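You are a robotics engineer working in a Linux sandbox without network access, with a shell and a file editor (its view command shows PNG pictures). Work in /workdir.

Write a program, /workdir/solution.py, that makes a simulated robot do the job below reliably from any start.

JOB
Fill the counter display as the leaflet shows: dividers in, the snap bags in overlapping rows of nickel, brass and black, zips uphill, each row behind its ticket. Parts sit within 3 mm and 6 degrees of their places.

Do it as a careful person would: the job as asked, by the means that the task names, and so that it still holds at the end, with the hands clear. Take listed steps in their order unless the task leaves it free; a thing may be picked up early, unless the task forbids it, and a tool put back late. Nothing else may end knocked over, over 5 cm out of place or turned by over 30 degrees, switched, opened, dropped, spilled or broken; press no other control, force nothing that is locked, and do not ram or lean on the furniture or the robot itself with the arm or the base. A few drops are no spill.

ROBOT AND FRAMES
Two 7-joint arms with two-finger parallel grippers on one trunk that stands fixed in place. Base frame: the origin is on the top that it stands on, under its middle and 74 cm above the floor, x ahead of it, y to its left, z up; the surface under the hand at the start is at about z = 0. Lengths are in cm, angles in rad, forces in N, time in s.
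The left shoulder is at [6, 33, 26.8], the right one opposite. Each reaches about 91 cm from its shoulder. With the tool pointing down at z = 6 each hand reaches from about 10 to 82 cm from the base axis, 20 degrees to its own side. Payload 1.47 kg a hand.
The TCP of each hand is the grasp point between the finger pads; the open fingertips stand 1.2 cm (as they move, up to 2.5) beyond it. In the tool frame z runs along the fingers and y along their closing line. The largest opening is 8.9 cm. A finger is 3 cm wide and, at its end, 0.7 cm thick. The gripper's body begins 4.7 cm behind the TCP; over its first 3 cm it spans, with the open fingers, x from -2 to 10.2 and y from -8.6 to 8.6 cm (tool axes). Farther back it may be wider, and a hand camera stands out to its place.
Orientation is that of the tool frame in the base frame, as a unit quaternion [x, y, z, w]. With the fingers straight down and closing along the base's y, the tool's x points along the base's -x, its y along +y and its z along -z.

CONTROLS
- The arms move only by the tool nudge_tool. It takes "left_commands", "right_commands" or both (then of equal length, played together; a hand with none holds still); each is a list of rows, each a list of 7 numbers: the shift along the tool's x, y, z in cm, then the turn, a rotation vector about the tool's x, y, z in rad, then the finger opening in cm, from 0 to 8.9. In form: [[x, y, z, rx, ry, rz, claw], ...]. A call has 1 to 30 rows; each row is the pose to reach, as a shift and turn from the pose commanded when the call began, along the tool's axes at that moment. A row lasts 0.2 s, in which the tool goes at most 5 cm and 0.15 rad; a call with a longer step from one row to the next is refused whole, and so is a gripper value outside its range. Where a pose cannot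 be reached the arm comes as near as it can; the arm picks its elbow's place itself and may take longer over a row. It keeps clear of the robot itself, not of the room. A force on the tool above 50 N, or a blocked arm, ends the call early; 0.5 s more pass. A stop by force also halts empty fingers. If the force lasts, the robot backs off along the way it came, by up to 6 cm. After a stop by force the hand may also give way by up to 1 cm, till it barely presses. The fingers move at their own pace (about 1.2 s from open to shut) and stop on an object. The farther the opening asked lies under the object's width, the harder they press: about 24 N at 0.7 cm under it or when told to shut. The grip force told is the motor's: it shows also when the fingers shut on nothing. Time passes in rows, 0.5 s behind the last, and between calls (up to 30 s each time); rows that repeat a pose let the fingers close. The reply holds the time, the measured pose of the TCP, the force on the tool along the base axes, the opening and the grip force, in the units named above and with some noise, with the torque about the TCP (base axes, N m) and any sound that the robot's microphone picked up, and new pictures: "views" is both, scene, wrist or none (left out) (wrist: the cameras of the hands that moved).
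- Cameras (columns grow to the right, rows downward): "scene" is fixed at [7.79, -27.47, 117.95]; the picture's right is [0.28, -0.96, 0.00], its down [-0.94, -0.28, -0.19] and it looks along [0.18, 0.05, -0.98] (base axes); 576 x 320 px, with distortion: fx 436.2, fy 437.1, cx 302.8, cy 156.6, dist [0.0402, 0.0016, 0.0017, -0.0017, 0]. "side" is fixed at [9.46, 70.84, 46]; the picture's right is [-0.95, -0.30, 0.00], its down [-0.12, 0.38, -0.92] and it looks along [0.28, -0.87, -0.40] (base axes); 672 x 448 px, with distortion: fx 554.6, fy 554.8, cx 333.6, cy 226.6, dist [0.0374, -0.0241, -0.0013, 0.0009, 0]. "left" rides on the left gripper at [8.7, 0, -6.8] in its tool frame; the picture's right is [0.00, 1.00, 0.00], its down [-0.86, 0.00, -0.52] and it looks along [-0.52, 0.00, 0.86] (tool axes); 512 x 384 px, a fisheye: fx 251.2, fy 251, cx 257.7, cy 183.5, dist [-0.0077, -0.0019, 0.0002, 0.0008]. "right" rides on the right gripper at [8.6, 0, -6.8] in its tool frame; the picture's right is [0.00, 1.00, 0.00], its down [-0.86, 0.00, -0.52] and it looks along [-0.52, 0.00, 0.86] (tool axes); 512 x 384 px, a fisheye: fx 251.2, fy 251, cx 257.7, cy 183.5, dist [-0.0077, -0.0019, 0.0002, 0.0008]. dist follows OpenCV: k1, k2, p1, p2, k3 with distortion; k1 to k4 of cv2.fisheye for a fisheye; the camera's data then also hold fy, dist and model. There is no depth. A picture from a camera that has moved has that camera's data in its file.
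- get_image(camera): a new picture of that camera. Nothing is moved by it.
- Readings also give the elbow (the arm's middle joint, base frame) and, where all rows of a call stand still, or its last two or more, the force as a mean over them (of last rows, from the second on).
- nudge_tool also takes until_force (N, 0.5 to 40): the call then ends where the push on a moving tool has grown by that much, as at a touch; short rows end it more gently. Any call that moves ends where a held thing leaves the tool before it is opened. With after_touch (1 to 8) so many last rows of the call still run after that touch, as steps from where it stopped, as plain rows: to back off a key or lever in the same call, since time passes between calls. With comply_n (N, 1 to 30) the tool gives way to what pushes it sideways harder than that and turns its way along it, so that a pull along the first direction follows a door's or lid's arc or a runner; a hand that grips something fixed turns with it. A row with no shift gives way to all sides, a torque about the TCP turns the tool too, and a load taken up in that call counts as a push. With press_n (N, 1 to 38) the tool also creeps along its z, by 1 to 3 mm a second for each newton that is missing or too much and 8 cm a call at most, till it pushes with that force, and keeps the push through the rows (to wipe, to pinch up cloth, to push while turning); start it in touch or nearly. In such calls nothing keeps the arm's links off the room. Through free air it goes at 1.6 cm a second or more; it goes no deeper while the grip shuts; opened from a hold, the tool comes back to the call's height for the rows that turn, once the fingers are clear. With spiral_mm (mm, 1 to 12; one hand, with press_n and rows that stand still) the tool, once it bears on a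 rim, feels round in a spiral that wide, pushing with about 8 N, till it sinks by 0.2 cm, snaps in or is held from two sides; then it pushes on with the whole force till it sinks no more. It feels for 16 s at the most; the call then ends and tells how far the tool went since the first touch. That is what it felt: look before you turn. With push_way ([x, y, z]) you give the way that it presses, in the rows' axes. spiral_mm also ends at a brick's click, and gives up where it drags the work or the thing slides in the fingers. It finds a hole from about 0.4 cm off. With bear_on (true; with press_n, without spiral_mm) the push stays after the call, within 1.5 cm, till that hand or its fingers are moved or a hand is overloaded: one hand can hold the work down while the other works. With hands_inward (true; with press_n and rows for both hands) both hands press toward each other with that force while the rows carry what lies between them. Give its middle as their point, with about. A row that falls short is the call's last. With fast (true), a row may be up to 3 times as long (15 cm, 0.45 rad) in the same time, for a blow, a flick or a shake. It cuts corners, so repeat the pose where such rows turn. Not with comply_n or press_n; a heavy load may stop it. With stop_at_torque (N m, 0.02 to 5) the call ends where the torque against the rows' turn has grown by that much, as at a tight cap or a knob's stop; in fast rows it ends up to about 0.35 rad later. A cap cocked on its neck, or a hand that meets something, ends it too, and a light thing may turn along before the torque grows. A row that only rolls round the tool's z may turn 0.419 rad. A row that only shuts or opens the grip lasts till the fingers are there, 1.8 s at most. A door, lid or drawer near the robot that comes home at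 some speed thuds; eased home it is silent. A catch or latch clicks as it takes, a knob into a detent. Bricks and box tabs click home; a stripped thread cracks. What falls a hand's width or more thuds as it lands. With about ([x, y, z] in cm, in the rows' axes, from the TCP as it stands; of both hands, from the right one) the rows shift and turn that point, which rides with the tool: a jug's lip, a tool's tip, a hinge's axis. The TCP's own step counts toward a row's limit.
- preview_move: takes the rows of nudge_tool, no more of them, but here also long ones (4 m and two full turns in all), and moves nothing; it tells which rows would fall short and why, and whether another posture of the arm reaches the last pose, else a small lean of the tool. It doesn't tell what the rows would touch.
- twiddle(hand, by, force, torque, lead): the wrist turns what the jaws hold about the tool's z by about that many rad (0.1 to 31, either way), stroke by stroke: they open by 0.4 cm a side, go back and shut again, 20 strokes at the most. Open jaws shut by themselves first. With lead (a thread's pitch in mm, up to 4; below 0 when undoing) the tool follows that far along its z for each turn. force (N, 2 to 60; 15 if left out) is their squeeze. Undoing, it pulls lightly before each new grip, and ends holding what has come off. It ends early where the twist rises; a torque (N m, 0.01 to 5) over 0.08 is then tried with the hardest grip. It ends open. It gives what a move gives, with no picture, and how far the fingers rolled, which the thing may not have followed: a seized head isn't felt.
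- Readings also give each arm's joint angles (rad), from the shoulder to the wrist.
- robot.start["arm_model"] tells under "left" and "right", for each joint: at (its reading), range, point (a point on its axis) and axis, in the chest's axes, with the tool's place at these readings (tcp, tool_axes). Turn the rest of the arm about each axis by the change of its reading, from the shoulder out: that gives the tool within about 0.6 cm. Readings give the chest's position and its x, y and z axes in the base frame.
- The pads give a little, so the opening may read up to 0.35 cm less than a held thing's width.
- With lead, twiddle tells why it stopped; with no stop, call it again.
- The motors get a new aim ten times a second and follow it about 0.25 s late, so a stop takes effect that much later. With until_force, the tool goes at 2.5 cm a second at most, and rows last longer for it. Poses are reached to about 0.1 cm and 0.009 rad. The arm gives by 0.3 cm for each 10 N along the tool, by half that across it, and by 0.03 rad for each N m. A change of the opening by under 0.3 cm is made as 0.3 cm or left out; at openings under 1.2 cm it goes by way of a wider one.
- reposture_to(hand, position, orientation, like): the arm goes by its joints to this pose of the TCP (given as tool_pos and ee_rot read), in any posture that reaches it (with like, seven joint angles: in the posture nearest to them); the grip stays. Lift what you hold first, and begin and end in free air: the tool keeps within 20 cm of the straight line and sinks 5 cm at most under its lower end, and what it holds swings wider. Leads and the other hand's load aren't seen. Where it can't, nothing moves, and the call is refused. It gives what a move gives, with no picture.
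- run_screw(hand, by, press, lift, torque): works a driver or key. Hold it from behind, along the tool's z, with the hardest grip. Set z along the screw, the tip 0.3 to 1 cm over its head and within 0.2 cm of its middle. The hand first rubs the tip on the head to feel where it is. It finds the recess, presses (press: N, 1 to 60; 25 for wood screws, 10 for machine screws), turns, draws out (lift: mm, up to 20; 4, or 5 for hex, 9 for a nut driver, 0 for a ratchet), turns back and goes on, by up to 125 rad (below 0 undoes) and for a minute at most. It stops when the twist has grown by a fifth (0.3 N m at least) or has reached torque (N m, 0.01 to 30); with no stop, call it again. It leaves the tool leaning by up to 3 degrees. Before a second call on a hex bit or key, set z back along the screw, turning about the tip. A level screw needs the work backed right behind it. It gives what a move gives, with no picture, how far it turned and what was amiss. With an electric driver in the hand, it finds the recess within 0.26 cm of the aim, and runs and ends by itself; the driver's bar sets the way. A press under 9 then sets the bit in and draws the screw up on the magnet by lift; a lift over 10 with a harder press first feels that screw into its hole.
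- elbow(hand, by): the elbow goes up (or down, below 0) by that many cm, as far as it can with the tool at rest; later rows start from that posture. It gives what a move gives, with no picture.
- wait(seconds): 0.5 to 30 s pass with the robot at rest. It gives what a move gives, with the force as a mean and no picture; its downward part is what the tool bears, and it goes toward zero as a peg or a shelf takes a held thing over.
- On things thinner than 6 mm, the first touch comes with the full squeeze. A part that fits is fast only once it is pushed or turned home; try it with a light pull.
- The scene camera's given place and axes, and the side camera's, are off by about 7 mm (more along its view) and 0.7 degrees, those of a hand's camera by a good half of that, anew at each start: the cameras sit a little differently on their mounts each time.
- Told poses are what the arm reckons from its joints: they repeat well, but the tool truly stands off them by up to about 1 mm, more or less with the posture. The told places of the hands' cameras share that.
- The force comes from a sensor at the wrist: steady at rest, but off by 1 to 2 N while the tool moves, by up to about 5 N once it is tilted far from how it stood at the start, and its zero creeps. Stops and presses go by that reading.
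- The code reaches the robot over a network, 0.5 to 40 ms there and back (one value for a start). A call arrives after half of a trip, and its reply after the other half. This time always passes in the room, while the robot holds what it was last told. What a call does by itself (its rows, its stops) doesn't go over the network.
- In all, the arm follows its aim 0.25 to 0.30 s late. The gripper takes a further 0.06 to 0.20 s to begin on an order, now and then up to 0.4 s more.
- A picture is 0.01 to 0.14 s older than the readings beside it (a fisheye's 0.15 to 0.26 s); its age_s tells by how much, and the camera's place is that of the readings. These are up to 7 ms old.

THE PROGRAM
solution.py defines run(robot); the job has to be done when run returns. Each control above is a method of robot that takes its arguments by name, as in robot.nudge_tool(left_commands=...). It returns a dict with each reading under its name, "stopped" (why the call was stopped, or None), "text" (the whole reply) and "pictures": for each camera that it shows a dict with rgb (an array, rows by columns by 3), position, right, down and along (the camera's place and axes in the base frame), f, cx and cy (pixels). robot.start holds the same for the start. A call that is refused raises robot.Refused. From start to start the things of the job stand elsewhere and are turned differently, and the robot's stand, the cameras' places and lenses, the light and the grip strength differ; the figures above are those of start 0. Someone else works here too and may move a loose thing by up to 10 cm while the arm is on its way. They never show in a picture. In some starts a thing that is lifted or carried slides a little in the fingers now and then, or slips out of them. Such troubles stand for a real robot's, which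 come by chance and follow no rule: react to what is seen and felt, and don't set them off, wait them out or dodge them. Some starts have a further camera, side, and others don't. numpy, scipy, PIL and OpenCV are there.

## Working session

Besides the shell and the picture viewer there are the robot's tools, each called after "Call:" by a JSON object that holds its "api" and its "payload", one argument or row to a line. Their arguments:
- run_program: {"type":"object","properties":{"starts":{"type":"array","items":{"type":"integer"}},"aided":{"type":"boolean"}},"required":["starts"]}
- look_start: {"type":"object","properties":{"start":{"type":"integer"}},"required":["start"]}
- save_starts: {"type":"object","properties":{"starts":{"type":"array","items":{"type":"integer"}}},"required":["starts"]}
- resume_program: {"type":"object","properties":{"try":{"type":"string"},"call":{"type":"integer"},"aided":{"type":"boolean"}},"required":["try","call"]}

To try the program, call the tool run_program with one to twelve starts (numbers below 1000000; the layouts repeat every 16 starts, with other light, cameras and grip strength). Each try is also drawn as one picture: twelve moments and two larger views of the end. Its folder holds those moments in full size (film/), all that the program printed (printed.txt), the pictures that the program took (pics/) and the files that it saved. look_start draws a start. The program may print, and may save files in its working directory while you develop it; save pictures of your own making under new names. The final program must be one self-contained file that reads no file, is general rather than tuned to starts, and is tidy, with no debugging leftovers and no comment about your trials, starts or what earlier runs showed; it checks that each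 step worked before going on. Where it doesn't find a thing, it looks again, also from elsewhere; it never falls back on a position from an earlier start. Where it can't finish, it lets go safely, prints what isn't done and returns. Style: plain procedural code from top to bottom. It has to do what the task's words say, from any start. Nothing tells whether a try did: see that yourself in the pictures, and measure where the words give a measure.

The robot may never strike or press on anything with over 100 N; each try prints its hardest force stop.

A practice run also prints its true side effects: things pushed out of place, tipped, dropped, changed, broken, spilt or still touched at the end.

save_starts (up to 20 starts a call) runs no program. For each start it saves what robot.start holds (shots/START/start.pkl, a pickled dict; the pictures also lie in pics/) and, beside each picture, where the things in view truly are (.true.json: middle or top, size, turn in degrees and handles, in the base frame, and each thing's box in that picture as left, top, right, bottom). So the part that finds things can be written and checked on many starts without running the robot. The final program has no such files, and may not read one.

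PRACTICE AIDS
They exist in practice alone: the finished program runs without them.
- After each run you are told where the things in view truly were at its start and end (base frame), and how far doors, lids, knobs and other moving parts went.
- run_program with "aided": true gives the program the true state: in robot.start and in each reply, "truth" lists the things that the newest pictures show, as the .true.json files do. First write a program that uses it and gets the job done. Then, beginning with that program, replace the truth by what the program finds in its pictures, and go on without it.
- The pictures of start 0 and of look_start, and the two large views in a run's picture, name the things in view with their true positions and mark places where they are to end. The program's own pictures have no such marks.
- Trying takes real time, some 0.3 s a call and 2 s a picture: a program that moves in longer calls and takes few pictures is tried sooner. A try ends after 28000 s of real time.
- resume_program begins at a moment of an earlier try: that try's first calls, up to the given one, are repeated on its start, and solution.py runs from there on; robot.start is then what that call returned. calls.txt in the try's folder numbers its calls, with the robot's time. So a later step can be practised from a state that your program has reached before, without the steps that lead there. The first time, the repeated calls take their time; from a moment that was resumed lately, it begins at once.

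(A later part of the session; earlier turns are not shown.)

```bash
cd /workdir; ls; ls runs; cat runs/011_start9/notes.txt; wc -l dev/*.py
```

```text
dev
pics
runs
shots
solution.py
start0
v
002_start3
003_start0
004_start8
005_start8
006_start8
007_start19
007_start24
008_start19
009_start0
010_start13
011_start9
[2|19] leaflet 0.90 [ 60.10 -27.45   0.00] -87.0
[2|19] leaflet 0.64 [ 57.30 -84.85   0.00] -93.0
[6|38] calibrated 5 [-0.18 -0.37  0.59  0.00 -0.00 -0.00] [ 33.81 -19.40   0.00] -87.65950897626995
[6|38] guesses divider None ['0.95 (41,-46)', '0.87 (44,-46)', '0.65 (41,-49)', '0.55 (41,-43)', '0.50 (41,-54)']
[7|44]   plate 1.15 0.94 15 [ 40.97 -45.98   0.01] err [-0.18 -0.06] 0.2
[7|44] divider at [ 40.97 -45.98   0.00] plan (np.float64(0.39), array([ 0.00,  0.00, -1.00]), array([-0.36, -0.18,  0.00,  2.53,  0.00,  0.79,  1.14])) t 43.5
[8|48]   plate 1.11 1.00 16 [ 40.88 -45.88   0.01] err [-0.08  0.03] -0.0
[8|54]   gripped 0.29 24.8 [0.0, 0.0, 0.1]
[9|57]   held 1.00 7 [ 0.15  0.03 -0.00] [-0.00  0.00  0.11] 0.29
[10|60]   held 1.00 7 [-0.00  0.01  0.00] [-0.00 -0.00  0.02] 0.29
[10|60]   display 1.00 [ 33.85 -19.41   0.07] [  0.16   0.04 -87.54]
[10|60]   correct [0.02 0.02 2.82] [ 0.12  0.08 -0.10]
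[11|62]   held 1.00 7 [-0.12  0.02  0.00] [-0.00 -0.00  0.09] 0.29
[11|62]   display 1.00 [ 34.01 -19.39  -0.03] [  0.09   0.34 -87.62]
[11|62]   correct [ 0.07 -0.01  0.09] [ 0.16 -0.23  0.17]
[12|64]   held 1.00 7 [-0.03  0.03  0.00] [-0.00 -0.00  0.10] 0.32
[12|64]   display 1.00 [ 34.03 -19.36   0.01] [ -0.23   0.14 -88.25]
[12|64]   correct [ 0.05 -0.08 -0.01] [-0.34 -0.08  0.73]
[12|66]   insert (0, 0) stopped in row 3 (right hand): the force short 4.45 [-0.2, 0.1, 0.1] [-0.01, -0.03, 0.01]
[12|70]   insert (0, 0.07) stopped in row 5 (right hand): the force short 4.36 [-0.3, 0.3, 0.1] [-0.04, -0.04, 0.01]
[12|72]   insert (0, -0.07) stopped in row 4 (right hand): the force short 4.36 [-0.3, 0.2, 0.4] [-0.03, -0.05, 0.0]
[12|75]   insert (0.15, 0) stopped in row 5 (right hand): the force short 4.14 [-1.1, 0.1, -0.2] [-0.02, 0.02, 0.01]
[12|78]   insert (-0.15, 0) stopped in row 3 (right hand): the force short 4.36 [-0.5, -0.1, 0.7] [0.02, -0.14, 0.02]
[12|81]   insert (0, 0.14) stopped in row 4 (right hand): the force short 4.26 [-0.6, -0.1, 0.1] [0.01, -0.05, 0.01]
[12|83]   insert (0, -0.14) stopped in row 4 (right hand): the force short 4.25 [-0.7, 0.0, 0.9] [0.0, -0.12, 0.01]
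    48 dev/cam.py
    52 dev/dbg.py
    16 dev/dv.py
    23 dev/e1.py
    15 dev/e2.py
    32 dev/e3.py
    23 dev/e4.py
    28 dev/e5.py
    36 dev/e6.py
    35 dev/e7.py
    23 dev/e8.py
    48 dev/edgefit.py
    78 dev/fitdisp.py
    35 dev/kin.py
   119 dev/p1_geom.py
   287 dev/p2_arm.py
    97 dev/p3_cam.py
   343 dev/p4_see.py
   350 dev/p5_job.py
    25 dev/t1.py
    20 dev/t2.py
    19 dev/t3.py
    29 dev/t4.py
    18 dev/t5.py
    27 dev/t6.py
    51 dev/t7.py
    12 dev/t8.py
    57 dev/xbase.py
  1946 total
```

```bash
cd /workdir/dev; cat p1_geom.py p2_arm.py p3_cam.py
```

```text
"""Fill the counter display: dividers, three tiers of snap bags from the back, then the tickets.

Lengths are in cm and angles in rad. A pose is a pair (position, rotation matrix).
The display's frame has x to the right, y uphill and z up, seen from its ticket side.
"""
import cv2
import numpy as np
from scipy import ndimage
from scipy.optimize import least_squares
from scipy.spatial import ConvexHull
from scipy.spatial.transform import Rotation

HANDS = ('left', 'right')
FINISHES = ('nickel', 'brass', 'black')
X, Y, Z = np.eye(3)
TABLE = np.zeros(3), np.eye(3)

# The display.
LANE_X = {'nickel': -8.25, 'brass': 0.0, 'black': 8.25}
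SLOT_X = 4.136
SLOPE = np.arctan(0.409)
RAMP_Y = (-9.36, -3.53, 2.30, 11.05)
STRIP_Y = (-4.02, 1.83, 10.40)
FLOOR_Z = 0.4
POCKET_Y, POCKET_Z = -10.61, 1.56


# ---------------------------------------------------------------- geometry

def turn(axis, angle):
    x, y, z = axis
    k = np.array([[0, -z, y], [z, 0, -x], [-y, x, 0]])
    return np.eye(3) + np.sin(angle) * k + (1 - np.cos(angle)) * k @ k


def rotvec(rot):
    return Rotation.from_matrix(rot).as_rotvec()


def rotmat(vector):
    angle = np.linalg.norm(vector)
    return turn(vector / angle, angle) if angle > 1e-12 else np.eye(3)


def wrap(angle, period=2 * np.pi):
    return (angle + period / 2) % period - period / 2


def flat_pose(x, y, yaw, z=0.0):
    return np.array([x, y, z], float), turn(Z, yaw)


def yaw_of(rot):
    return np.arctan2(rot[1, 0], rot[0, 0])


def apply(pose, points):
    return np.asarray(points, float) @ pose[1].T + pose[0]


def chain(first, second):
    return apply(first, second[0]), first[1] @ second[1]


def invert(pose):
    return -pose[0] @ pose[1], pose[1].T


def shifted(pose, shift):
    return pose[0] + shift, pose[1]


def turned(pose, angle):
    return pose[0], pose[1] @ turn(Z, angle)


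def apart(a, b):
    return np.hypot(a[0] - b[0], a[1] - b[1])


def tool_down(heading, pitch=0.0):
    """Fingers down, the camera looking toward heading; pitch swings the fingers that way too."""
    return turn(Z, heading) @ turn(Y, -pitch) @ np.diag([-1.0, 1.0, -1.0])


def corners(xs, ys, zs):
    return np.array([[x, y, z] for x in xs for y in ys for z in zs], float)


def solid(points):
    """The planes of the convex hull of the points."""
    return np.unique(ConvexHull(points).equations.round(6), axis=0)


def placed(pose, planes):
    normals = planes[:, :3] @ pose[1].T
    return np.c_[normals, planes[:, 3] - normals @ pose[0]]


def clearance(points, solids):
    return min([(points @ s[:, :3].T + s[:, 3]).max(-1).min() for s in solids], default=99.0)


def hidden(eye, points, solids):
    """Which points have one of the solids between them and the eye."""
    way = eye - points
    reach = np.linalg.norm(way, axis=-1)
    way = way / reach[..., None]
    out = np.zeros(points.shape[:-1], bool)
    for s in solids:
        rate = way @ s[:, :3].T
        rate = np.where(np.abs(rate) < 1e-9, 1e-9, rate)
        t = -(points @ s[:, :3].T + s[:, 3]) / rate
        enter = np.maximum(np.where(rate < 0, t, -1e9).max(-1), 0)
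        leave = np.minimum(np.where(rate > 0, t, 1e9).min(-1), reach)
        out |= leave > enter + 0.06
    return out


# ---------------------------------------------------------------- arms

CARRY_FLOOR = 7.5
HIGH = 33.0
# Posture families: the joint that is held, its value, a seed for the wrist's bend, and a cost.
FAMILIES = ((2, 0.0, 1.2, 0.0), (4, 2.5, -0.7, 0.5), (4, -2.5, -0.7, 0.5), (2, 0.7, 1.2, 0.7), (2, -0.7, 1.2, 0.7),
            (4, 2.0, -0.9, 1.0), (4, -2.0, -0.9, 1.0), (4, 2.85, -0.5, 0.6), (4, -2.85, -0.5, 0.6))


class Unfinished(Exception):
    """A step can't be carried out as things stand."""


def read_arm(start, hand):
    model = start['arm_model'][hand]
    chest = np.array(start['chest position'], float), np.array(start['chest axes'], float).T
    axes = np.array(model['axis']) @ chest[1].T
    tool = apply(chest, model['tcp']), Rotation.from_matrix(chest[1] @ np.array(model['tool_axes']).T).as_matrix()
    points = apply(chest, model['point'])
    return {'zero': np.array(model['at']), 'range': np.array(model['range']), 'points': points, 'tool': tool,
            'axes': axes / np.linalg.norm(axes, axis=1)[:, None], 'base': points[0] * [1, 1, 0]}


def forward(arm, joints):
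    rot, shift = np.eye(3), np.zeros(3)
    points, axes = np.zeros((7, 3)), np.zeros((7, 3))
    for i in range(7):
        points[i], axes[i] = rot @ arm['points'][i] + shift, rot @ arm['axes'][i]
        rot = rot @ turn(arm['axes'][i], joints[i] - arm['zero'][i])
        shift = points[i] - rot @ arm['points'][i]
    return chain((shift, rot), arm['tool']), points, axes


def inverse(arm, pose, seed, held_joint):
    """Joints that reach the pose from the seed with one joint held, or None."""
    joints = np.array(seed, float)
    free = [i for i in range(7) if i != held_joint]
    for _ in range(30):
        (p, rot), points, axes = forward(arm, joints)
        miss = np.r_[(pose[0] - p) / 30, rotvec(pose[1] @ rot.T)]
        if np.abs(miss).max() < 3e-4:
            joints[[0, 2, 4, 6]] = wrap(joints[[0, 2, 4, 6]])
            return joints
        jac = np.r_[np.cross(axes, p - points).T / 30, axes.T][:, free]
        step = np.linalg.solve(jac.T @ jac + 1e-4 * np.eye(6), jac.T @ miss)
        joints[free] += step * min(1, 0.4 / np.abs(step).max())
    return None


def family_seed(arm, pose, family):
    joint, value, bend, _ = family
    wrist = pose[0] - 22 * pose[1][:, 2] - arm['base']
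    seed = np.array([0, -0.6 + np.hypot(*wrist[:2]) / 45, 0, 3.4 - np.hypot(*wrist[:2]) / 32, 0, bend, 0])
    seed[joint] = value
    now = forward(arm, seed)[0][0] - arm['base']
    seed[0] = wrap(np.arctan2(wrist[1], wrist[0]) - np.arctan2(now[1], now[0])) * np.sign(arm['axes'][0][2])
    rest = forward(arm, seed)[0][1].T @ pose[1]
    seed[6] = np.arctan2(rest[1, 0] - rest[0, 1], rest[0, 0] + rest[1, 1])
    seed[6] *= np.sign(arm['axes'][6] @ arm['tool'][1][:, 2])
    return seed


def strain(arm, joints):
    """How near a posture is to a joint's end or to a singular pose; inf where it is unusable."""
    if joints is None:
        return np.inf
    margin = np.minimum(joints - arm['range'][:, 0], arm['range'][:, 1] - joints)
    if margin.min() < 0.04 or joints[3] < 0.6 or joints[1] < -1.35 or abs(joints[0]) > 2.3:
        return np.inf
    return (3 * np.exp(-margin / 0.07).sum() + 4 * np.exp(-(joints[5] / 0.27) ** 2)
            + 3 * np.exp(-(joints[3] - 0.6) / 0.15) + 2 * max(0, -joints[1] - 0.9))


def fingertip(gap):
    """How far the fingertips stand beyond the TCP at this opening."""
    return np.sqrt(5.5 ** 2 - (gap / 2 - 0.894) ** 2) - 3.0


def hand_points(gap):
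    """Points on the outside of the fingers, knuckles, body, camera and wrist, in the tool's frame."""
    g, tip = gap / 2, fingertip(gap)
    rings = [(1.5, g + 0.75, tip), (1.5, g + 0.9, tip - 2.5), (1.7, g + 1.6, tip - 4.3), (1.3, g + 4.1, tip - 6.1),
             (2.2, 5.6, -4.7), (3.0, 5.8, -9), (3.2, 3.2, -15), (3.5, 3.5, -21), (4.5, 4.5, -27)]
    points = [corners((-a, 0, a), (-b, b), (z,)) for a, b, z in rings]
    camera = [corners((x,), (-1.9, 1.9), (z,)) for x, z in ((7.3, -7.5), (10.2, -5.9), (10.2, -9))]
    wrist = [corners((-4.5, 4.5), (0,), (-15, -21, -27)), corners((0,), (-4.5, 4.5), (-15, -21))]
    return np.vstack(points + camera + wrist)


def stand_solids(st):
    """The arms' own columns, with the distance that the robot keeps from them, and the camera post."""
    ring = np.array([[np.cos(a), np.sin(a), 0] for a in np.arange(16) * np.pi / 8])
    columns = [solid(st['arms'][h]['base'] + np.r_[7.9 * ring - Z, 7.9 * ring + 33 * Z]) for h in HANDS]
    return columns + [solid(np.r_[6 * ring - Z, 6 * ring + 6 * Z]), solid(corners((-11, 9.5), (-4, 4), (7, 13.5))),
                      solid(np.r_[3.5 * ring, 3.5 * ring + [-14, 0, 65]])]


def tall_solids(st):
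    return st['stand'] + st['leaflets']


def postures(st, hand, poses, gap, solids):
    """Postures that take the hand through the poses with local moves, as (cost, joints at the first, held joint)."""
    arm = st['arms'][hand]
    room = min(clearance(apply(pose, hand_points(gap)), solids) for pose in poses)
    if room < 0 or any(apart(pose[0] - 24 * pose[1][:, 2], arm['base']) > 73 for pose in poses):
        return []
    found = []
    for family in FAMILIES:
        if len(found) >= 2 and family[3] > min(f[0] for f in found):
            continue
        path = [inverse(arm, poses[0], family_seed(arm, poses[0], family), family[0])]
        for pose in poses[1:]:
            path.append(None if path[-1] is None else inverse(arm, pose, path[-1], family[0]))
        cost = max(strain(arm, joints) for joints in path)
        if cost < np.inf and np.ptp(path, axis=0).max() < 1.3:
            found.append((cost + family[3], path[0], family[0]))
    return sorted([(cost + 2 * np.exp(-room / 0.7), q, j) for cost, q, j in found], key=lambda f: f[0])


def joints_now(st, hand):
    return np.array(st['now'][hand + '_joint angles'])


def pose_now(st, hand):
    now = st['now']
    return np.array(now[hand + '_tool_pos'], float), Rotation.from_quat(now[hand + '_ee_rot']).as_matrix()


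def effort(a, b):
    return 0.12 * np.abs(a - b).max() + 0.05 * np.abs(a - b).sum()


def rows_to(st, hand, pose, step):
    """The first call's rows on the straight way to the pose, and whether they get there."""
    shift, rot = chain(invert(st['aim'][hand]), pose)
    move = np.r_[shift, rotvec(rot)]
    count = int(np.ceil(max(1, np.linalg.norm(shift) / step, np.linalg.norm(move[3:]) / min(0.12, step * 0.15))))
    return [[*map(float, move * k / count), st['gap'][hand]] for k in range(1, min(count, 30) + 1)], count <= 30


def slide(st, hand, pose, step=3.0, **guard):
    """Move the tool straight to the pose. Returns why the move was stopped, or None."""
    while True:
        rows, last = rows_to(st, hand, pose, step)
        st['now'] = st['robot'].nudge_tool(**{hand + '_commands': rows}, **guard)
        aim = chain(st['aim'][hand], (np.array(rows[-1][:3]), rotmat(np.array(rows[-1][3:6]))))
        if st['now']['stopped'] or np.linalg.norm(aim[0] - pose_now(st, hand)[0]) > 0.6:
            st['aim'][hand] = pose_now(st, hand)
            return st['now']['stopped'] or 'fell short'
        st['aim'][hand] = aim
        if last:
            return None


def can_slide(st, hand, pose):
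    rows = rows_to(st, hand, pose, 99)[0]
    return 'fall short' not in st['robot'].preview_move(**{hand + '_commands': rows})['text']


def set_gap(st, hand, gap):
    """Open or shut the fingers. Returns the opening that they reach."""
    st['gap'][hand] = float(gap)
    st['now'] = st['robot'].nudge_tool(**{hand + '_commands': [[0, 0, 0, 0, 0, 0, float(gap)]]})
    return st['now'][hand + '_finger_gap']


def other(hand):
    return HANDS[1 - HANDS.index(hand)]


def swing_is_clear(st, hand, a, b, points):
    """Whether the hand and its load keep off the tall things and above the low ones between two postures."""
    arm, solids = st['arms'][hand], tall_solids(st)
    count = 4 + int(6 * np.abs(a - b).max())
    poses = [forward(arm, a + (b - a) * t)[0] for t in np.linspace(0, 1, count)]
    clouds = [apply(pose, points) for pose in poses]
    low = np.array([cloud[:, 2].min() for cloud in clouds])
    room = np.array([clearance(cloud, solids) for cloud in clouds])
    line = np.linspace(poses[0][0], poses[-1][0], 20)
    stray = max(np.linalg.norm(line - pose[0], axis=1).min() for pose in poses)
    floor = CARRY_FLOOR if st['surveyed'] else HIGH - 5
    return (low.min() > min(floor, low[0] - 0.2, low[-1] - 0.2) and room.min() > min(1.5, room[0] - 0.2, room[-1] - 0.2)
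            and stray < 17 and max(pose[0][2] for pose in poses) < max(poses[0][0][2], poses[-1][0][2]) + 12)


def route(st, hand, pose, goal, held_joint, points):
    """Postures that lead clear of everything from where the arm is to the goal, or None."""
    arm, here, start = st['arms'][hand], st['aim'][hand], joints_now(st, hand)
    for height in (0, 15, 21, 28, HIGH + 4):
        stops = [start]
        for t in np.linspace(0, 1, 6):
            seed = start + (goal - start) * t
            point = here[0] + (pose[0] - here[0]) * t
            point[2] = max(point[2], height)
            for joint in (held_joint, 6 - held_joint):
                joints = inverse(arm, (point, forward(arm, seed)[0][1]), seed, joint)
                if strain(arm, joints) < np.inf and np.abs(joints - seed).max() < 1:
                    stops.append(joints)
                    break
        stops.append(goal)
        path, at = [], 0
        while at is not None and at < len(stops) - 1:
            at = next((k for k in range(len(stops) - 1, at, -1)
                       if swing_is_clear(st, hand, stops[at], stops[k], points)), None)
            path.append(at)
        if at is not None:
            return [stops[k] for k in path]
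    return None


def swing(st, hand, pose, goal, held_joint, points):
    """Go by the joints to the pose in the goal's posture. Returns whether the hand got there."""
    robot, arm = st['robot'], st['arms'][hand]
    for joints in route(st, hand, pose, goal, held_joint, points) or []:
        stop = pose if joints is goal else forward(arm, joints)[0]
        try:
            st['now'] = robot.reposture_to(hand=hand, position=stop[0].tolist(), like=joints.tolist(),
                                           orientation=Rotation.from_matrix(stop[1]).as_quat().tolist())
        except robot.Refused:
            return False
        arrived = np.linalg.norm(pose_now(st, hand)[0] - stop[0]) < 0.6 and not st['now']['stopped']
        st['aim'][hand] = stop if arrived else pose_now(st, hand)
        if not arrived or joints is goal:
            return arrived
    return False


def stand_off(st, pose, points):
    """The pose moved away from the nearer column, till the hand has room to swing there."""
    base = min((st['arms'][h]['base'] for h in HANDS), key=lambda b: apart(b, pose[0]))
    away = (pose[0] - base) * [1, 1, 0] / apart(pose[0], base)
    for distance in range(0, 16, 2):
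        if clearance(apply(shifted(pose, distance * away), points), st['stand'][:2]) > 5:
            break
    return shifted(pose, distance * away) if distance else pose


def travel(st, hand, pose, options, load=()):
    """Take the hand through free air to the pose, in the best of the given postures. Returns whether it got there."""
    arm = st['arms'][hand]
    points = np.vstack([hand_points(st['now'][hand + '_finger_gap']), *load])
    take_over(st, hand)
    for _, goal, held_joint in sorted(options, key=lambda o: o[0] + effort(o[1], joints_now(st, hand)))[:4]:
        if np.abs(goal - joints_now(st, hand)).max() > 0.6:
            out = stand_off(st, st['aim'][hand], points)
            if out is not st['aim'][hand]:
                slide(st, hand, out)
        if swing(st, hand, pose, goal, held_joint, points):
            return True
        stage = stand_off(st, pose, points)
        joints = inverse(arm, stage, goal, held_joint)
        if (stage is not pose and strain(arm, joints) < np.inf and swing(st, hand, stage, joints, held_joint, points)
                and can_slide(st, hand, pose) and not slide(st, hand, pose)):
            return True
    return False


def go(st, hand, pose, load=()):
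    return travel(st, hand, pose, postures(st, hand, [pose], st['now'][hand + '_finger_gap'], tall_solids(st)), load)


def rise(st, hand, height):
    here = st['aim'][hand]
    if here[0][2] < height - 0.2:
        slide(st, hand, shifted(here, (height - here[0][2]) * Z))


def park(st, hand):
    """Swing an arm out to its own side, above everything on the table."""
    base = st['arms'][hand]['base']
    side = np.sign(base[1])
    rise(st, hand, 12)
    spot = base + [16, 32 * side, HIGH]
    tries = [(spot, tool_down(side * heading)) for heading in (0, -1.5, 3, -3)]
    options = [(o[0] + effort(o[1], joints_now(st, hand)), pose, o) for pose in tries
               for o in postures(st, hand, [pose], 8.9, tall_solids(st))[:1]]
    return any(travel(st, hand, pose, [o]) for _, pose, o in sorted(options, key=lambda o: o[0]))


def take_over(st, hand):
    """Only one arm works at a time; the other is parked."""
    if st['working'] != hand:
        st['working'] = other(hand)
        if not park(st, other(hand)):
            raise Unfinished(f"the {other(hand)} arm can't get out of the way")
        st['working'] = hand
# ---------------------------------------------------------------- cameras

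def make_view(picture):
    axes = Rotation.from_matrix(np.stack([picture['right'], picture['down'], picture['along']], 1)).as_matrix()
    camera = np.array(picture['position'], float), axes
    return {'rgb': np.ascontiguousarray(picture['rgb']), 'told': camera, 'camera': camera, 'hand': None,
            'focal': np.array([picture['f'], picture.get('fy', picture['f'])]),
            'centre': np.array([picture['cx'], picture['cy']]), 'fisheye': picture.get('model') == 'fisheye',
            'dist': np.r_[picture.get('dist', []), np.zeros(5)]}


def remount(view, mount):
    """Apply a hand camera's mounting error (shift and turn in its own axes) to a view."""
    view['camera'] = chain(view['told'], (mount[:3], rotmat(mount[3:])))
    return view


def snap(st, hand):
    """A picture from a hand's camera, once the arm has come to rest."""
    st['now'] = st['robot'].wait(seconds=0.5)
    view = make_view(st['robot'].get_image(camera=hand)['pictures'][hand])
    view.update(hand=hand, gap=st['now'][hand + '_finger_gap'], tool=st['aim'][hand],
                told=chain(st['aim'][hand], st['lens'][hand]))
    return remount(view, st['mount'][hand])


def project(view, points):
    q = (points - view['camera'][0]) @ view['camera'][1]
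    k = view['dist']
    if view['fisheye']:
        r = np.hypot(q[..., 0], q[..., 1]) + 1e-12
        angle = np.arctan2(r, q[..., 2])
        a2 = angle * angle
        xy = q[..., :2] * (angle * (1 + a2 * (k[0] + a2 * (k[1] + a2 * (k[2] + a2 * k[3])))) / r)[..., None]
    else:
        a, b = (np.clip(q[..., i] / np.maximum(q[..., 2], 1e-3), -1.2, 1.2) for i in (0, 1))
        r2 = a * a + b * b
        s = 1 + r2 * (k[0] + r2 * (k[1] + r2 * k[4]))
        xy = np.stack([a * s + 2 * k[2] * a * b + k[3] * (r2 + 2 * a * a),
                       b * s + k[2] * (r2 + 2 * b * b) + 2 * k[3] * a * b], -1)
    return view['centre'] + view['focal'] * xy


def sample(image, pixels, fill=0):
    pixels = np.asarray(pixels, np.float32)
    flat = pixels.reshape(-1, pixels.shape[-2], 2)
    out = cv2.remap(image, flat[..., 0], flat[..., 1], cv2.INTER_LINEAR, borderValue=fill)
    return out.reshape(pixels.shape[:-1] + image.shape[2:])


def open_pixels(view):
    """1 where the picture shows the room, 0 outside the lens's circle and where the hand itself is."""
    if 'open' not in view:
        height, width = view['rgb'].shape[:2]
        mask = np.zeros((height, width), np.uint8)
        mask[2:-2, 2:-2] = 1
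        if view['hand']:
            rows, cols = np.mgrid[:height, :width]
            mask[np.hypot(cols - width / 2, rows - height / 2) > 0.485 * width] = 0
            g, tip = view['gap'] / 2, fingertip(view['gap'])
            parts = [corners((-2, 0, 2.4), np.linspace(-6, 6, 7), (-4.4, -7))]
            for side in (-1, 1):
                parts.append(corners((-1.8, 1.9), (side * (g - 0.15), side * (g + 1.05)), (tip + 0.15, tip - 6)))
                parts.append(np.r_[corners((-1.8, 2.1), (side * (g - 0.6), side * (g + 1.8)), (tip - 3.7, tip - 7)),
                                   corners((-1.5, 1.8), (side * (g + 5),), (tip - 5.6, tip - 8))])
            for part in parts:
                outline = project(view, apply(view['tool'], part)).astype(np.float32)
                cv2.fillConvexPoly(mask, cv2.convexHull(outline).round().astype(np.int32), 0)
        view['open'] = mask.astype(np.float32)
    return view['open']


def look_pose(st, hand, target, distance, heading, pitch):
    """The tool's pose that puts the target on the camera's axis."""
    rot = tool_down(heading, pitch)
    eye, axes = st['lens'][hand]
    return np.asarray(target, float) - rot @ (eye + distance * axes[:, 2]), rot


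def look(st, hand, target, distance, headings=None, pitch=-0.45):
    """Picture the target from the easiest of the headings. Returns the view, or None."""
    headings = np.arange(8) * np.pi / 4 if headings is None else headings
    gap, here = st['now'][hand + '_finger_gap'], joints_now(st, hand)
    for lean in (pitch, pitch + 0.35, pitch + 0.7):
        options = []
        for heading in headings:
            pose = look_pose(st, hand, target, distance, heading, lean)
            pose[0][2] = max(pose[0][2], CARRY_FLOOR + 2.5 if st['surveyed'] else HIGH)
            found = postures(st, hand, [pose], gap, tall_solids(st))
            if found:
                options.append((min(o[0] + effort(o[1], here) for o in found), pose, found))
        for _, pose, found in sorted(options, key=lambda o: o[0])[:3]:
            if travel(st, hand, pose, found):
                return snap(st, hand)
    return None
```

```bash
cd /workdir/dev; cat p4_see.py
```

```text
# ---------------------------------------------------------------- finding things in pictures

# Layers of a picture: three measures, then colour classes that run from 0 to 1. ANY stands for all three measures.
LIGHT, HAZE, TINT, BLUE, YELLOW, GREY, WOOD, WHITE, ANY = range(9)


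def ramp(values, low, high):
    return np.clip((values - low) / (high - low), 0, 1)


def layers(view):
    """The picture's colours, judged against the table's wood so that light and colour cast drop out."""
    if 'layers' not in view:
        rgb = cv2.GaussianBlur(view['rgb'].astype(np.float32), (0, 0), 0.6)
        tint = np.log((rgb[..., 2] + 6) / (rgb[..., 0] + 6))
        lit = (open_pixels(view) > 0) & (rgb.sum(2) > 120) & (rgb.max(2) < 250)
        counts, bins = np.histogram(tint[lit], 70, (-1.0, -0.3))
        likely = ndimage.gaussian_filter1d(counts + 1.0, 3) * np.exp(-((bins[1:] + 0.6) / 0.2) ** 2)
        tint -= bins[np.argmax(likely)]
        table = rgb[lit & (np.abs(tint) < 0.06)]
        wood = np.median(table, axis=0) if len(table) > 200 else np.array([155.0, 124.0, 84.0])
        haze = rgb[..., 2] / wood[2] - rgb[..., 0] / wood[0]
        grey = ramp(tint, 0.15, 0.35) * ramp(tint, 0.85, 0.7)
        yellow = ndimage.grey_closing(ramp(haze, -0.02, -0.12) * ramp(tint, -0.05, -0.25), 5)
        view['layers'] = np.array([0.7 * np.sqrt(rgb.sum(2) / wood.sum()), 0.5 * haze, 0.4 * tint,
                                   ramp(tint, 0.8, 0.95), yellow, grey, ramp(np.abs(tint), 0.3, 0.17),
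                                   ramp(haze, 0.1, 0.5) * grey], np.float32)
    return view['layers']


def values_at(view, layer, points):
    """A layer's values at points of the room; nan where the picture doesn't show them."""
    pixels = project(view, points)
    return np.where(sample(open_pixels(view), pixels) > 0.99, sample(layers(view)[layer], pixels), np.nan)


def pattern(*groups):
    """A template from groups of (points, layer, weight of the whole group)."""
    return (np.vstack([g[0] for g in groups]), np.concatenate([[g[1]] * len(g[0]) for g in groups]),
            np.concatenate([[g[2] / len(g[0])] * len(g[0]) for g in groups]))


def outline(half_x, half_y, z, step):
    xs, ys = (np.linspace(-h, h, int(2 * h / step) + 2) for h in (half_x, half_y))
    return np.r_[corners(xs, (-half_y, half_y), (z,)), corners((-half_x, half_x), ys[1:-1], (z,))]


def search(views, template, frame, reach, cell, yaws, blockers=(), count=1, spacing=3.0):
    """The best places and turns of a template in a frame's plane, within reach of its origin, as (score, pose)."""
    points, kinds, weights = template
    pad = int(np.hypot(points[:, 0], points[:, 1]).max() / cell) + 2
    xs, ys = (cell * np.arange(-int(r / cell) - pad, int(r / cell) + pad + 1) for r in np.broadcast_to(reach, 2))
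    coarse = apply(frame, np.stack(np.broadcast_arrays(xs[::4, None], ys[None, ::4], 2.0), -1))
    clear = [cv2.resize((~hidden(v['camera'][0], coarse, blockers)).astype(np.float32), (len(ys), len(xs)))
             for v in views]
    maps = {}
    for z in np.unique(points[:, 2]):
        grid = apply(frame, np.stack(np.broadcast_arrays(xs[:, None], ys[None, :], z), -1))
        totals, shares = dict.fromkeys(kinds[points[:, 2] == z], 0.0), 0.003
        for view, free in zip(views, clear):
            pixels = project(view, grid).astype(np.float32)
            nearness = (30 / np.linalg.norm(grid - view['camera'][0], axis=-1)) ** 3
            share = (sample(open_pixels(view), pixels) * free * nearness).astype(np.float32)
            shares = shares + share
            for kind in totals:
                totals[kind] = totals[kind] + share * sample(layers(view)[kind], pixels)
        maps.update({(z, kind): total / shares for kind, total in totals.items()})
    rows, cols = len(xs) - 2 * pad, len(ys) - 2 * pad
    best, best_yaw = np.full((rows, cols), -9.0, np.float32), np.zeros((rows, cols))
    for yaw in yaws:
        score = np.zeros((rows, cols), np.float32)
        steps = (points @ turn(Z, yaw).T / cell).round().astype(int) + pad
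        for (i, j, _), z, kind, weight in zip(steps, points[:, 2], kinds, weights):
            score += np.float32(weight) * maps[z, kind][i:i + rows, j:j + cols]
        best_yaw[score > best] = yaw
        best = np.maximum(best, score)
    found = []
    for _ in range(count):
        i, j = np.unravel_index(np.argmax(best), best.shape)
        found.append((float(best[i, j]), chain(frame, flat_pose(xs[pad + i], ys[pad + j], best_yaw[i, j]))))
        best[np.hypot(np.arange(rows)[:, None] - i, np.arange(cols) - j) * cell < spacing] = -9
    return found


def degrees(low, high, step):
    return np.radians(np.arange(low, high + step / 2, step))


def edge(a, b, across, layer, pieces, band=0.0, seen_from=(0, 0, 0)):
    """A straight edge that is brighter toward across or, with band, a dark (below 0: bright) stripe that half wide."""
    ends = np.linspace(a, b, pieces + 1)
    return np.array([[*ends[i], *ends[i + 1], *across, *seen_from, layer, band] for i in range(pieces)], float)


def measure(view, pose, edges, reach, blockers):
    """Where a picture shows the edges: their middles, the pixels found, the pixel normals and the contrasts."""
    middle, eye = (edges[:, :3] + edges[:, 3:6]) / 2, view['camera'][0]
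    facing = (((apply(invert(pose), eye) - middle) * edges[:, 9:12]).sum(1) > 1.3) | ~edges[:, 9:12].any(1)
    points = apply(pose, np.linspace(edges[:, :3], edges[:, 3:6], 7, axis=1))
    line = project(view, points)
    seen = (sample(open_pixels(view), line) > 0.99) & ~hidden(eye, points, blockers)
    along = line[:, -1] - line[:, 0]
    length = np.linalg.norm(along, axis=1)
    normal = along[:, ::-1] * [-1, 1] / (length[:, None] + 1e-9)
    scale = ((project(view, apply(pose, middle + 0.1 * edges[:, 6:9])) - line[:, 3]) * normal).sum(1) / 0.1
    use = facing & seen[:, 1:-1].all(1) & (length > 0.8) & (np.abs(scale) > 2.5)
    if not use.any():
        return np.zeros((0, 3)), np.zeros((0, 2)), np.zeros((0, 2)), np.zeros(0)
    line, normal = line[use], (normal * np.sign(scale)[:, None])[use]
    layer, band, index = edges[use, 12].astype(int), edges[use, 13], np.arange(use.sum())
    half, steps = np.maximum(np.abs(scale[use] * band), 0.9), np.arange(-reach, reach + 0.01, 0.25)
    image = np.dstack(layers(view)[:3])

    def rise_at(offset, sign):
        ends = []
        for side in (1, -1):
            spots = line[:, :, None] + (steps + offset[:, None] + side)[:, None, :, None] * normal[:, None, None]
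            spots = spots.astype(np.float32).reshape(len(index), -1, 2)
            values = cv2.remap(image, spots[..., 0], spots[..., 1], cv2.INTER_CUBIC, borderMode=cv2.BORDER_REPLICATE)
            ends.append(values.reshape(len(index), 7, len(steps), 3).mean(1))
        change = ends[0] - ends[1]
        return np.where(layer[:, None] == ANY, np.linalg.norm(change, axis=2),
                        sign[:, None] * change[index, :, np.minimum(layer, 2)])

    stripe = (rise_at(half, np.sign(band)) + rise_at(-half, -np.sign(band))) / 2
    response = np.where(band[:, None] == 0, rise_at(0 * half, np.ones(len(index))), stripe)
    top = np.argmax(response, 1)
    k = np.clip(top, 1, len(steps) - 2)
    before, peak, after = (response[index, k + d] for d in (-1, 0, 1))
    offset = steps[k] + 0.25 * np.clip((before - after) / (2 * (before - 2 * peak + after) - 1e-9), -1, 1)
    return middle[use], line[:, 3] + offset[:, None] * normal, normal, np.where(top == k, peak, 0)


def fit(view, first, edges, reaches, slack, blockers=(), own=()):
    """Fit a thing's edges to a picture; slack is how far each of its six coordinates is likely to be off.

    Returns the pose, the share of the edges in sight that agree with it, and their number."""
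    values, slack, pose = np.zeros(6), np.array(slack, float), first

    def misses(values):
        pose = chain(first, (values[:3], rotmat(values[3:])))
        return pose, ((project(view, apply(pose, middle)) - pixel) * normal).sum(1)

    def cost(values):
        miss = misses(values)[1][strong] / width
        return np.r_[np.sign(miss) * np.sqrt(np.log1p(miss ** 2)) * max(width / 0.3, 1), values / slack]

    for reach in reaches:
        middle, pixel, normal, contrast = measure(view, pose, edges, reach, [*blockers, *(placed(pose, s) for s in own)])
        strong, width = contrast > 0.025, reach / 5
        if strong.sum() < 3:
            return pose, 0.0, 0
        values = least_squares(cost, values, x_scale=slack, max_nfev=10).x
        pose, miss = misses(values)
    agree = strong & (np.abs(miss) < 1)
    return pose, agree.mean(), int(agree.sum())


# ---------------------------------------------------------------- the display and the leaflets

def ramp_z(tier, y):
    return FLOOR_Z + (y - RAMP_Y[tier]) * np.tan(SLOPE)


def display_edges():
    rows = []
    for side in (-1, 1):
        x = side * SLOT_X
        for tier, (near, far, pieces) in enumerate([(-7, -3.9, 3), (-1.2, 1.9, 3), (4.6, 10.2, 5)]):
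            rows.append(edge([x, near, ramp_z(tier, near)], [x, far, ramp_z(tier, far)], X, LIGHT, pieces, 0.205))
        rows.append(edge([side * 12.56, -9, 3.32], [side * 12.56, 8, 3.32], -side * X, HAZE, 10, 0, -side * X))
    for x in LANE_X.values():
        for tier, y in enumerate(STRIP_Y):
            z = ramp_z(tier, y)
            rows.append(edge([x - 3.3, y, z], [x + 3.3, y, z], [0, -0.93, -0.37], LIGHT, 4))
        mouth = np.array([x, POCKET_Y, POCKET_Z])
        rows.append(edge(mouth - 2.6 * X, mouth + 2.6 * X, Y, LIGHT, 4, 0.24))
        rows += [edge(mouth + [3.11 * side, -0.12, 0], mouth + [3.11 * side, 0.12, 0], side * X, LIGHT, 1)
                 for side in (-1, 1)]
    rows.append(edge([-12, 11.38, 4.51], [12, 11.38, 4.51], -Y, HAZE, 12, 0, -Y))
    rows.append(edge([-12, -11.35, 0], [12, -11.35, 0], Z, HAZE, 12, 0, -Y))
    return np.vstack(rows)


def display_solids():
    boxes = [((-12.45, 12.45), (-11.3, 11.3), (0, 0.35)), ((-12.45, 12.45), (11.1, 11.3), (0, 4.45)),
             ((-12.45, 12.45), (-9.5, -9.3), (0, 3.25)), ((-12.45, -12.25), (-9.5, 11.3), (0, 3.25)),
             ((12.25, 12.45), (-9.5, 11.3), (0, 3.25))]
    ramps = [[[x, y, z] for x in (-12.2, 12.2) for y in RAMP_Y[k:k + 2] for z in (0, ramp_z(k, y) - 0.05)]
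             for k in range(3)]
    return [solid(corners(*box)) for box in boxes] + [solid(np.array(points)) for points in ramps]


DISPLAY_EDGES, DISPLAY_SOLIDS = display_edges(), display_solids()
DISPLAY_PATTERN = pattern((outline(11.7, 10.4, 3.0, 2.0), BLUE, 1), (outline(13.6, 12.4, 3.0, 2.0), BLUE, -1))
LEAFLET = solid(np.array([[x, y, z] for x in (-22.5, 22.5) for y, z in ((-10.7, 0), (4.5, 27.5), (10, 0))]))
LEAFLET_PATTERN = pattern(
    (corners(np.linspace(-20, 20, 15), (-8.8,), (0.5,)), WOOD, -0.4),
    (np.array([[x, -9.4 + 0.553 * z, z] for x in (-20, -10, 0, 10, 20) for z in (4, 9, 16, 24)]), WOOD, -0.6),
    (corners(np.linspace(-20, 20, 15), (-10.8,), (0.5,)), WOOD, 0.6),
    (np.array([[x, -9.4 + 0.553 * z, z] for x in (-22.2, 22.2) for z in (0.5, 4, 9)]), WOOD, 0.4))
FLAT = (1, 1, 0.1, 0.003, 0.003, 0.1)
FREE = (1, 1, 0.5, 0.02, 0.02, 0.1)


def fit_display(st, view, guess, reaches, slack=FLAT, blockers=()):
    """The display's pose and how well it agrees with the picture."""
    contents = [placed(spot, part['solid']) for part, spot in st['done']]
    pose, share, count = fit(view, guess, DISPLAY_EDGES, reaches, slack, [*st['stand'], *blockers],
                             DISPLAY_SOLIDS + contents)
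    return pose, share if count >= 14 else 0.0


def spot_display(st, view, centre, blockers=()):
    """Search a picture for the display, turned any way. Returns its pose, or None."""
    score, rough = search([view], DISPLAY_PATTERN, flat_pose(*centre[:2], 0), 16, 0.3, degrees(0, 178, 2))[0]
    if score < 0.3:
        return None
    reach = np.clip(250 / np.linalg.norm(view['camera'][0] - rough[0]), 6, 12)
    fits = [fit_display(st, view, turned(rough, k * np.pi / 2), (reach, reach, 4, 2), FREE, blockers) for k in range(4)]
    pose, share = max(fits, key=lambda f: f[1])
    return pose if share > 0.65 else None


def level(pose):
    return flat_pose(*pose[0][:2], yaw_of(pose[1]))


def calibrate(st, hand, sightings):
    """Work out a hand camera's mounting error from the display's poses in several pictures."""
    seen = [(view['told'], chain(invert(view['camera']), pose)) for view, pose in sightings]

    def misses(values):
        mount, display = (values[:3], rotmat(values[3:6])), invert(flat_pose(*values[6:]))
        gaps = [chain(display, chain(chain(told, mount), local)) for told, local in seen]
        return np.concatenate([values[:3] / 0.25, values[3:6] / 0.006, values[9:] / 0.05]
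                              + [np.r_[shift / 0.06, rotvec(rot) / 0.003] for shift, rot in gaps])

    last = sightings[-1][1]
    values = least_squares(misses, np.r_[np.zeros(6), last[0][:2], yaw_of(last[1]), 0], loss='soft_l1', f_scale=3).x
    st['mount'][hand], st['display'] = values[:6], flat_pose(*values[6:9])


# ---------------------------------------------------------------- the parts

COLOUR = {'nickel': GREY, 'brass': YELLOW, 'black': GREY}
PILE_INSIDE = np.r_[outline(1.9, 2.5, 1.0, 0.8), outline(0.9, 1.3, 1.0, 1.2)]
PILE_AROUND = outline(2.9, 3.5, 1.0, 0.8)
PILE_RIM = {colour: pattern(*[(outline(2.3 + d, 2.93 + d, 0.9, 0.3), colour, -0.5 * np.sign(d))
                              for d in (-0.3, -0.12, 0.12, 0.3)]) for colour in (GREY, YELLOW)}
FLAP_INSIDE = np.r_[corners(np.linspace(-2, 2, 11), (4.8,), (0.9,)), corners((-2.2, 2.2), np.r_[3.5:4.8:5j], (0.9,))]
FLAP_AROUND = np.r_[corners(np.linspace(-2, 2, 11), (5.6,), (0.9,)), corners((-2.95, 2.95), np.r_[3.5:4.8:5j], (0.9,))]
DIVIDER_TOP = np.r_[corners(np.r_[-9.6:-2.6:8j, 2.6:9.6:8j], (0,), (3.2,)), corners(np.r_[-1.2:1.2:4j], (0,), (5.0,))]
TICKET_FACE = corners(np.linspace(-2.6, 2.6, 7), (0,), (2.4, 3.1, 3.8))
TICKET_AROUND = np.r_[corners(np.linspace(-2.6, 2.6, 5), (-1.2, 1.2), (3.1,)), corners((-3.7, 3.7), (0,), (2.4, 3.1, 3.8))]


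def plate_edges(tops, half, layer, sign):
    """The top edge of an upright plate, from its stretches as (from, to, height), and that edge's two ends."""
    rows = [edge([a, 0, z], [b, 0, z], Y, layer, round((b - a) / 1.1), sign * half) for a, b, z in tops]
    end, z = tops[-1][1] + 0.3, tops[-1][2]
    rows += [edge([side * end, -half / 2, z], [side * end, half / 2, z], sign * side * X, layer, 1, 0, -5 * side * X)
             for side in (-1, 1)]
    return np.vstack(rows)


def grip_on(heading, pitch, tip, reach=2.35):
    """The tool's pose in a part's frame, from the lowest point of the fingertips."""
    rot = tool_down(heading, pitch)
    return np.array(tip, float) + 1.5 * abs(np.sin(pitch)) * Z - reach * rot[:, 2], rot


def divider():
    edges = plate_edges([(-9.7, -2.6, 3.2), (-1.3, 1.3, 5.0), (2.6, 9.7, 3.2)], 0.15, LIGHT, -1)
    beside = np.r_[DIVIDER_TOP + 0.9 * Y, DIVIDER_TOP - 0.9 * Y]
    return {'name': 'divider', 'kind': 'divider', 'finish': None, 'open': 2.0, 'shut': 0.0, 'width': 0.3, 'top': 5.0,
            'pattern': pattern((DIVIDER_TOP, WHITE, 1.15), (beside, WHITE, -1.2),
                               (corners((-11.2, -10.6, 10.6, 11.2), (0,), (3.2,)), WHITE, -0.3)),
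            'yaws': degrees(0, 178, 2), 'edges': edges, 'held edges': edges, 'entry': 4.2,
            'grips': [(4 * abs(pitch), grip_on(heading, pitch, (0, 0, 3.45)))
                      for heading in (0, np.pi) for pitch in (0, -0.2, 0.2, -0.4)],
            'points': corners(np.linspace(-10, 10, 7), (0,), (0.4, 3.2)),
            'solid': solid(np.r_[corners((-10, 10), (-0.35, 0.35), (0.4, 3.3)),
                                 corners((-1.7, 1.7), (-0.35, 0.35), (5.1,))])}


def ticket(finish):
    tops, colour = [(-2.7, 2.7, 4.0)], COLOUR[finish]
    ends = [edge([3 * side, 0, 0.7], [3 * side, 0, 3.7], Y, ANY, 3, 0.1, side * X) for side in (-1, 1)]
    feet = [edge([3 * side, -0.05, 0.4], [3 * side, 0.05, 0.4], X, ANY, 1, 0, side * X) for side in (-1, 1)]
    return {'name': finish + ' ticket', 'kind': 'ticket', 'finish': finish, 'open': 2.0, 'shut': 0.0, 'width': 0.2,
            'top': 4.0, 'pattern': pattern((TICKET_FACE, colour, 1), (TICKET_AROUND, colour, -1.2)),
            'yaws': degrees(0, 175, 5), 'entry': 1.2,
            'edges': plate_edges(tops, 0.1, TINT if finish == 'black' else HAZE, 1 if finish == 'brass' else -1),
            'held edges': np.vstack(ends + feet),
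            'grips': [(3 * abs(pitch), grip_on(heading, pitch, (2.4 * np.cos(heading) * -pitch, 0, 2.8)))
                      for heading in (0, np.pi) for pitch in (0, -0.25, 0.25, -0.5, 0.5, -0.7)],
            'points': corners((-3, 0, 3), (0,), (0.4, 4.0)), 'solid': solid(corners((-3.3, 3.3), (-0.4, 0.4), (0.4, 4.1)))}


def bag(finish):
    colour = COLOUR[finish]
    return {'name': finish + ' bag', 'kind': 'bag', 'finish': finish, 'open': 6.8, 'shut': 4.2, 'width': 4.75, 'top': 1.8,
            'pattern': pattern((PILE_INSIDE, colour, 1), (PILE_AROUND, colour, -1)), 'yaws': degrees(0, 170, 10),
            'grips': [(2 * abs(pitch), grip_on(heading, pitch, (0, 0, 0.22), 2.3))
                      for heading in (np.pi / 2, -np.pi / 2) for pitch in (0, -0.19, 0.19, -0.38)],
            'points': corners((-2.6, 2.6), (-3.3, 1, 5.5), (0, 1.8)),
            'solid': solid(corners((-2.6, 2.6), (-3.3, 3.6), (-0.1, 1.8)))}


def shine(views, pose, inside, around):
    """How bright the brighter spots of a part are against what lies around it."""
    ratios = []
    for view in views:
        part, rest = (values_at(view, LIGHT, apply(pose, points)) for points in (inside, around))
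        if np.isfinite(part).mean() > 0.6 and np.isfinite(rest).mean() > 0.3:
            ratios.append((np.nanpercentile(part, 70) / np.nanmedian(rest)) ** 2)
    return np.median(ratios) if ratios else np.nan


def wrong_finish(part, views, pose):
    """Nickel and black share a tint; they differ in brightness."""
    if part['finish'] not in ('nickel', 'black'):
        return False
    if part['kind'] == 'bag':
        bright = shine(views, pose, PILE_INSIDE, outline(3.1, 3.7, 1.0, 0.8)) / 0.68
    else:
        bright = shine(views, pose, TICKET_FACE, TICKET_AROUND) / 0.72
    return bright < 1 if part['finish'] == 'nickel' else bright > 1


def flap(view, pose):
    """How clearly the clear film of a zip flap stands out beyond the pile's +y end."""
    steps = values_at(view, HAZE, apply(pose, FLAP_INSIDE)) - values_at(view, HAZE, apply(pose, FLAP_AROUND))
    return np.nanmedian(steps) if np.isfinite(steps).sum() > 7 else np.nan


def fit_pile(view, part, rough, reach, swing_degrees):
    """A pile's exact pose near a rough one, as (score, pose)."""
    yaws = degrees(-swing_degrees, swing_degrees, 1.0)
    return search([view], PILE_RIM[COLOUR[part['finish']]], rough, reach, 0.05, yaws)[0]
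```

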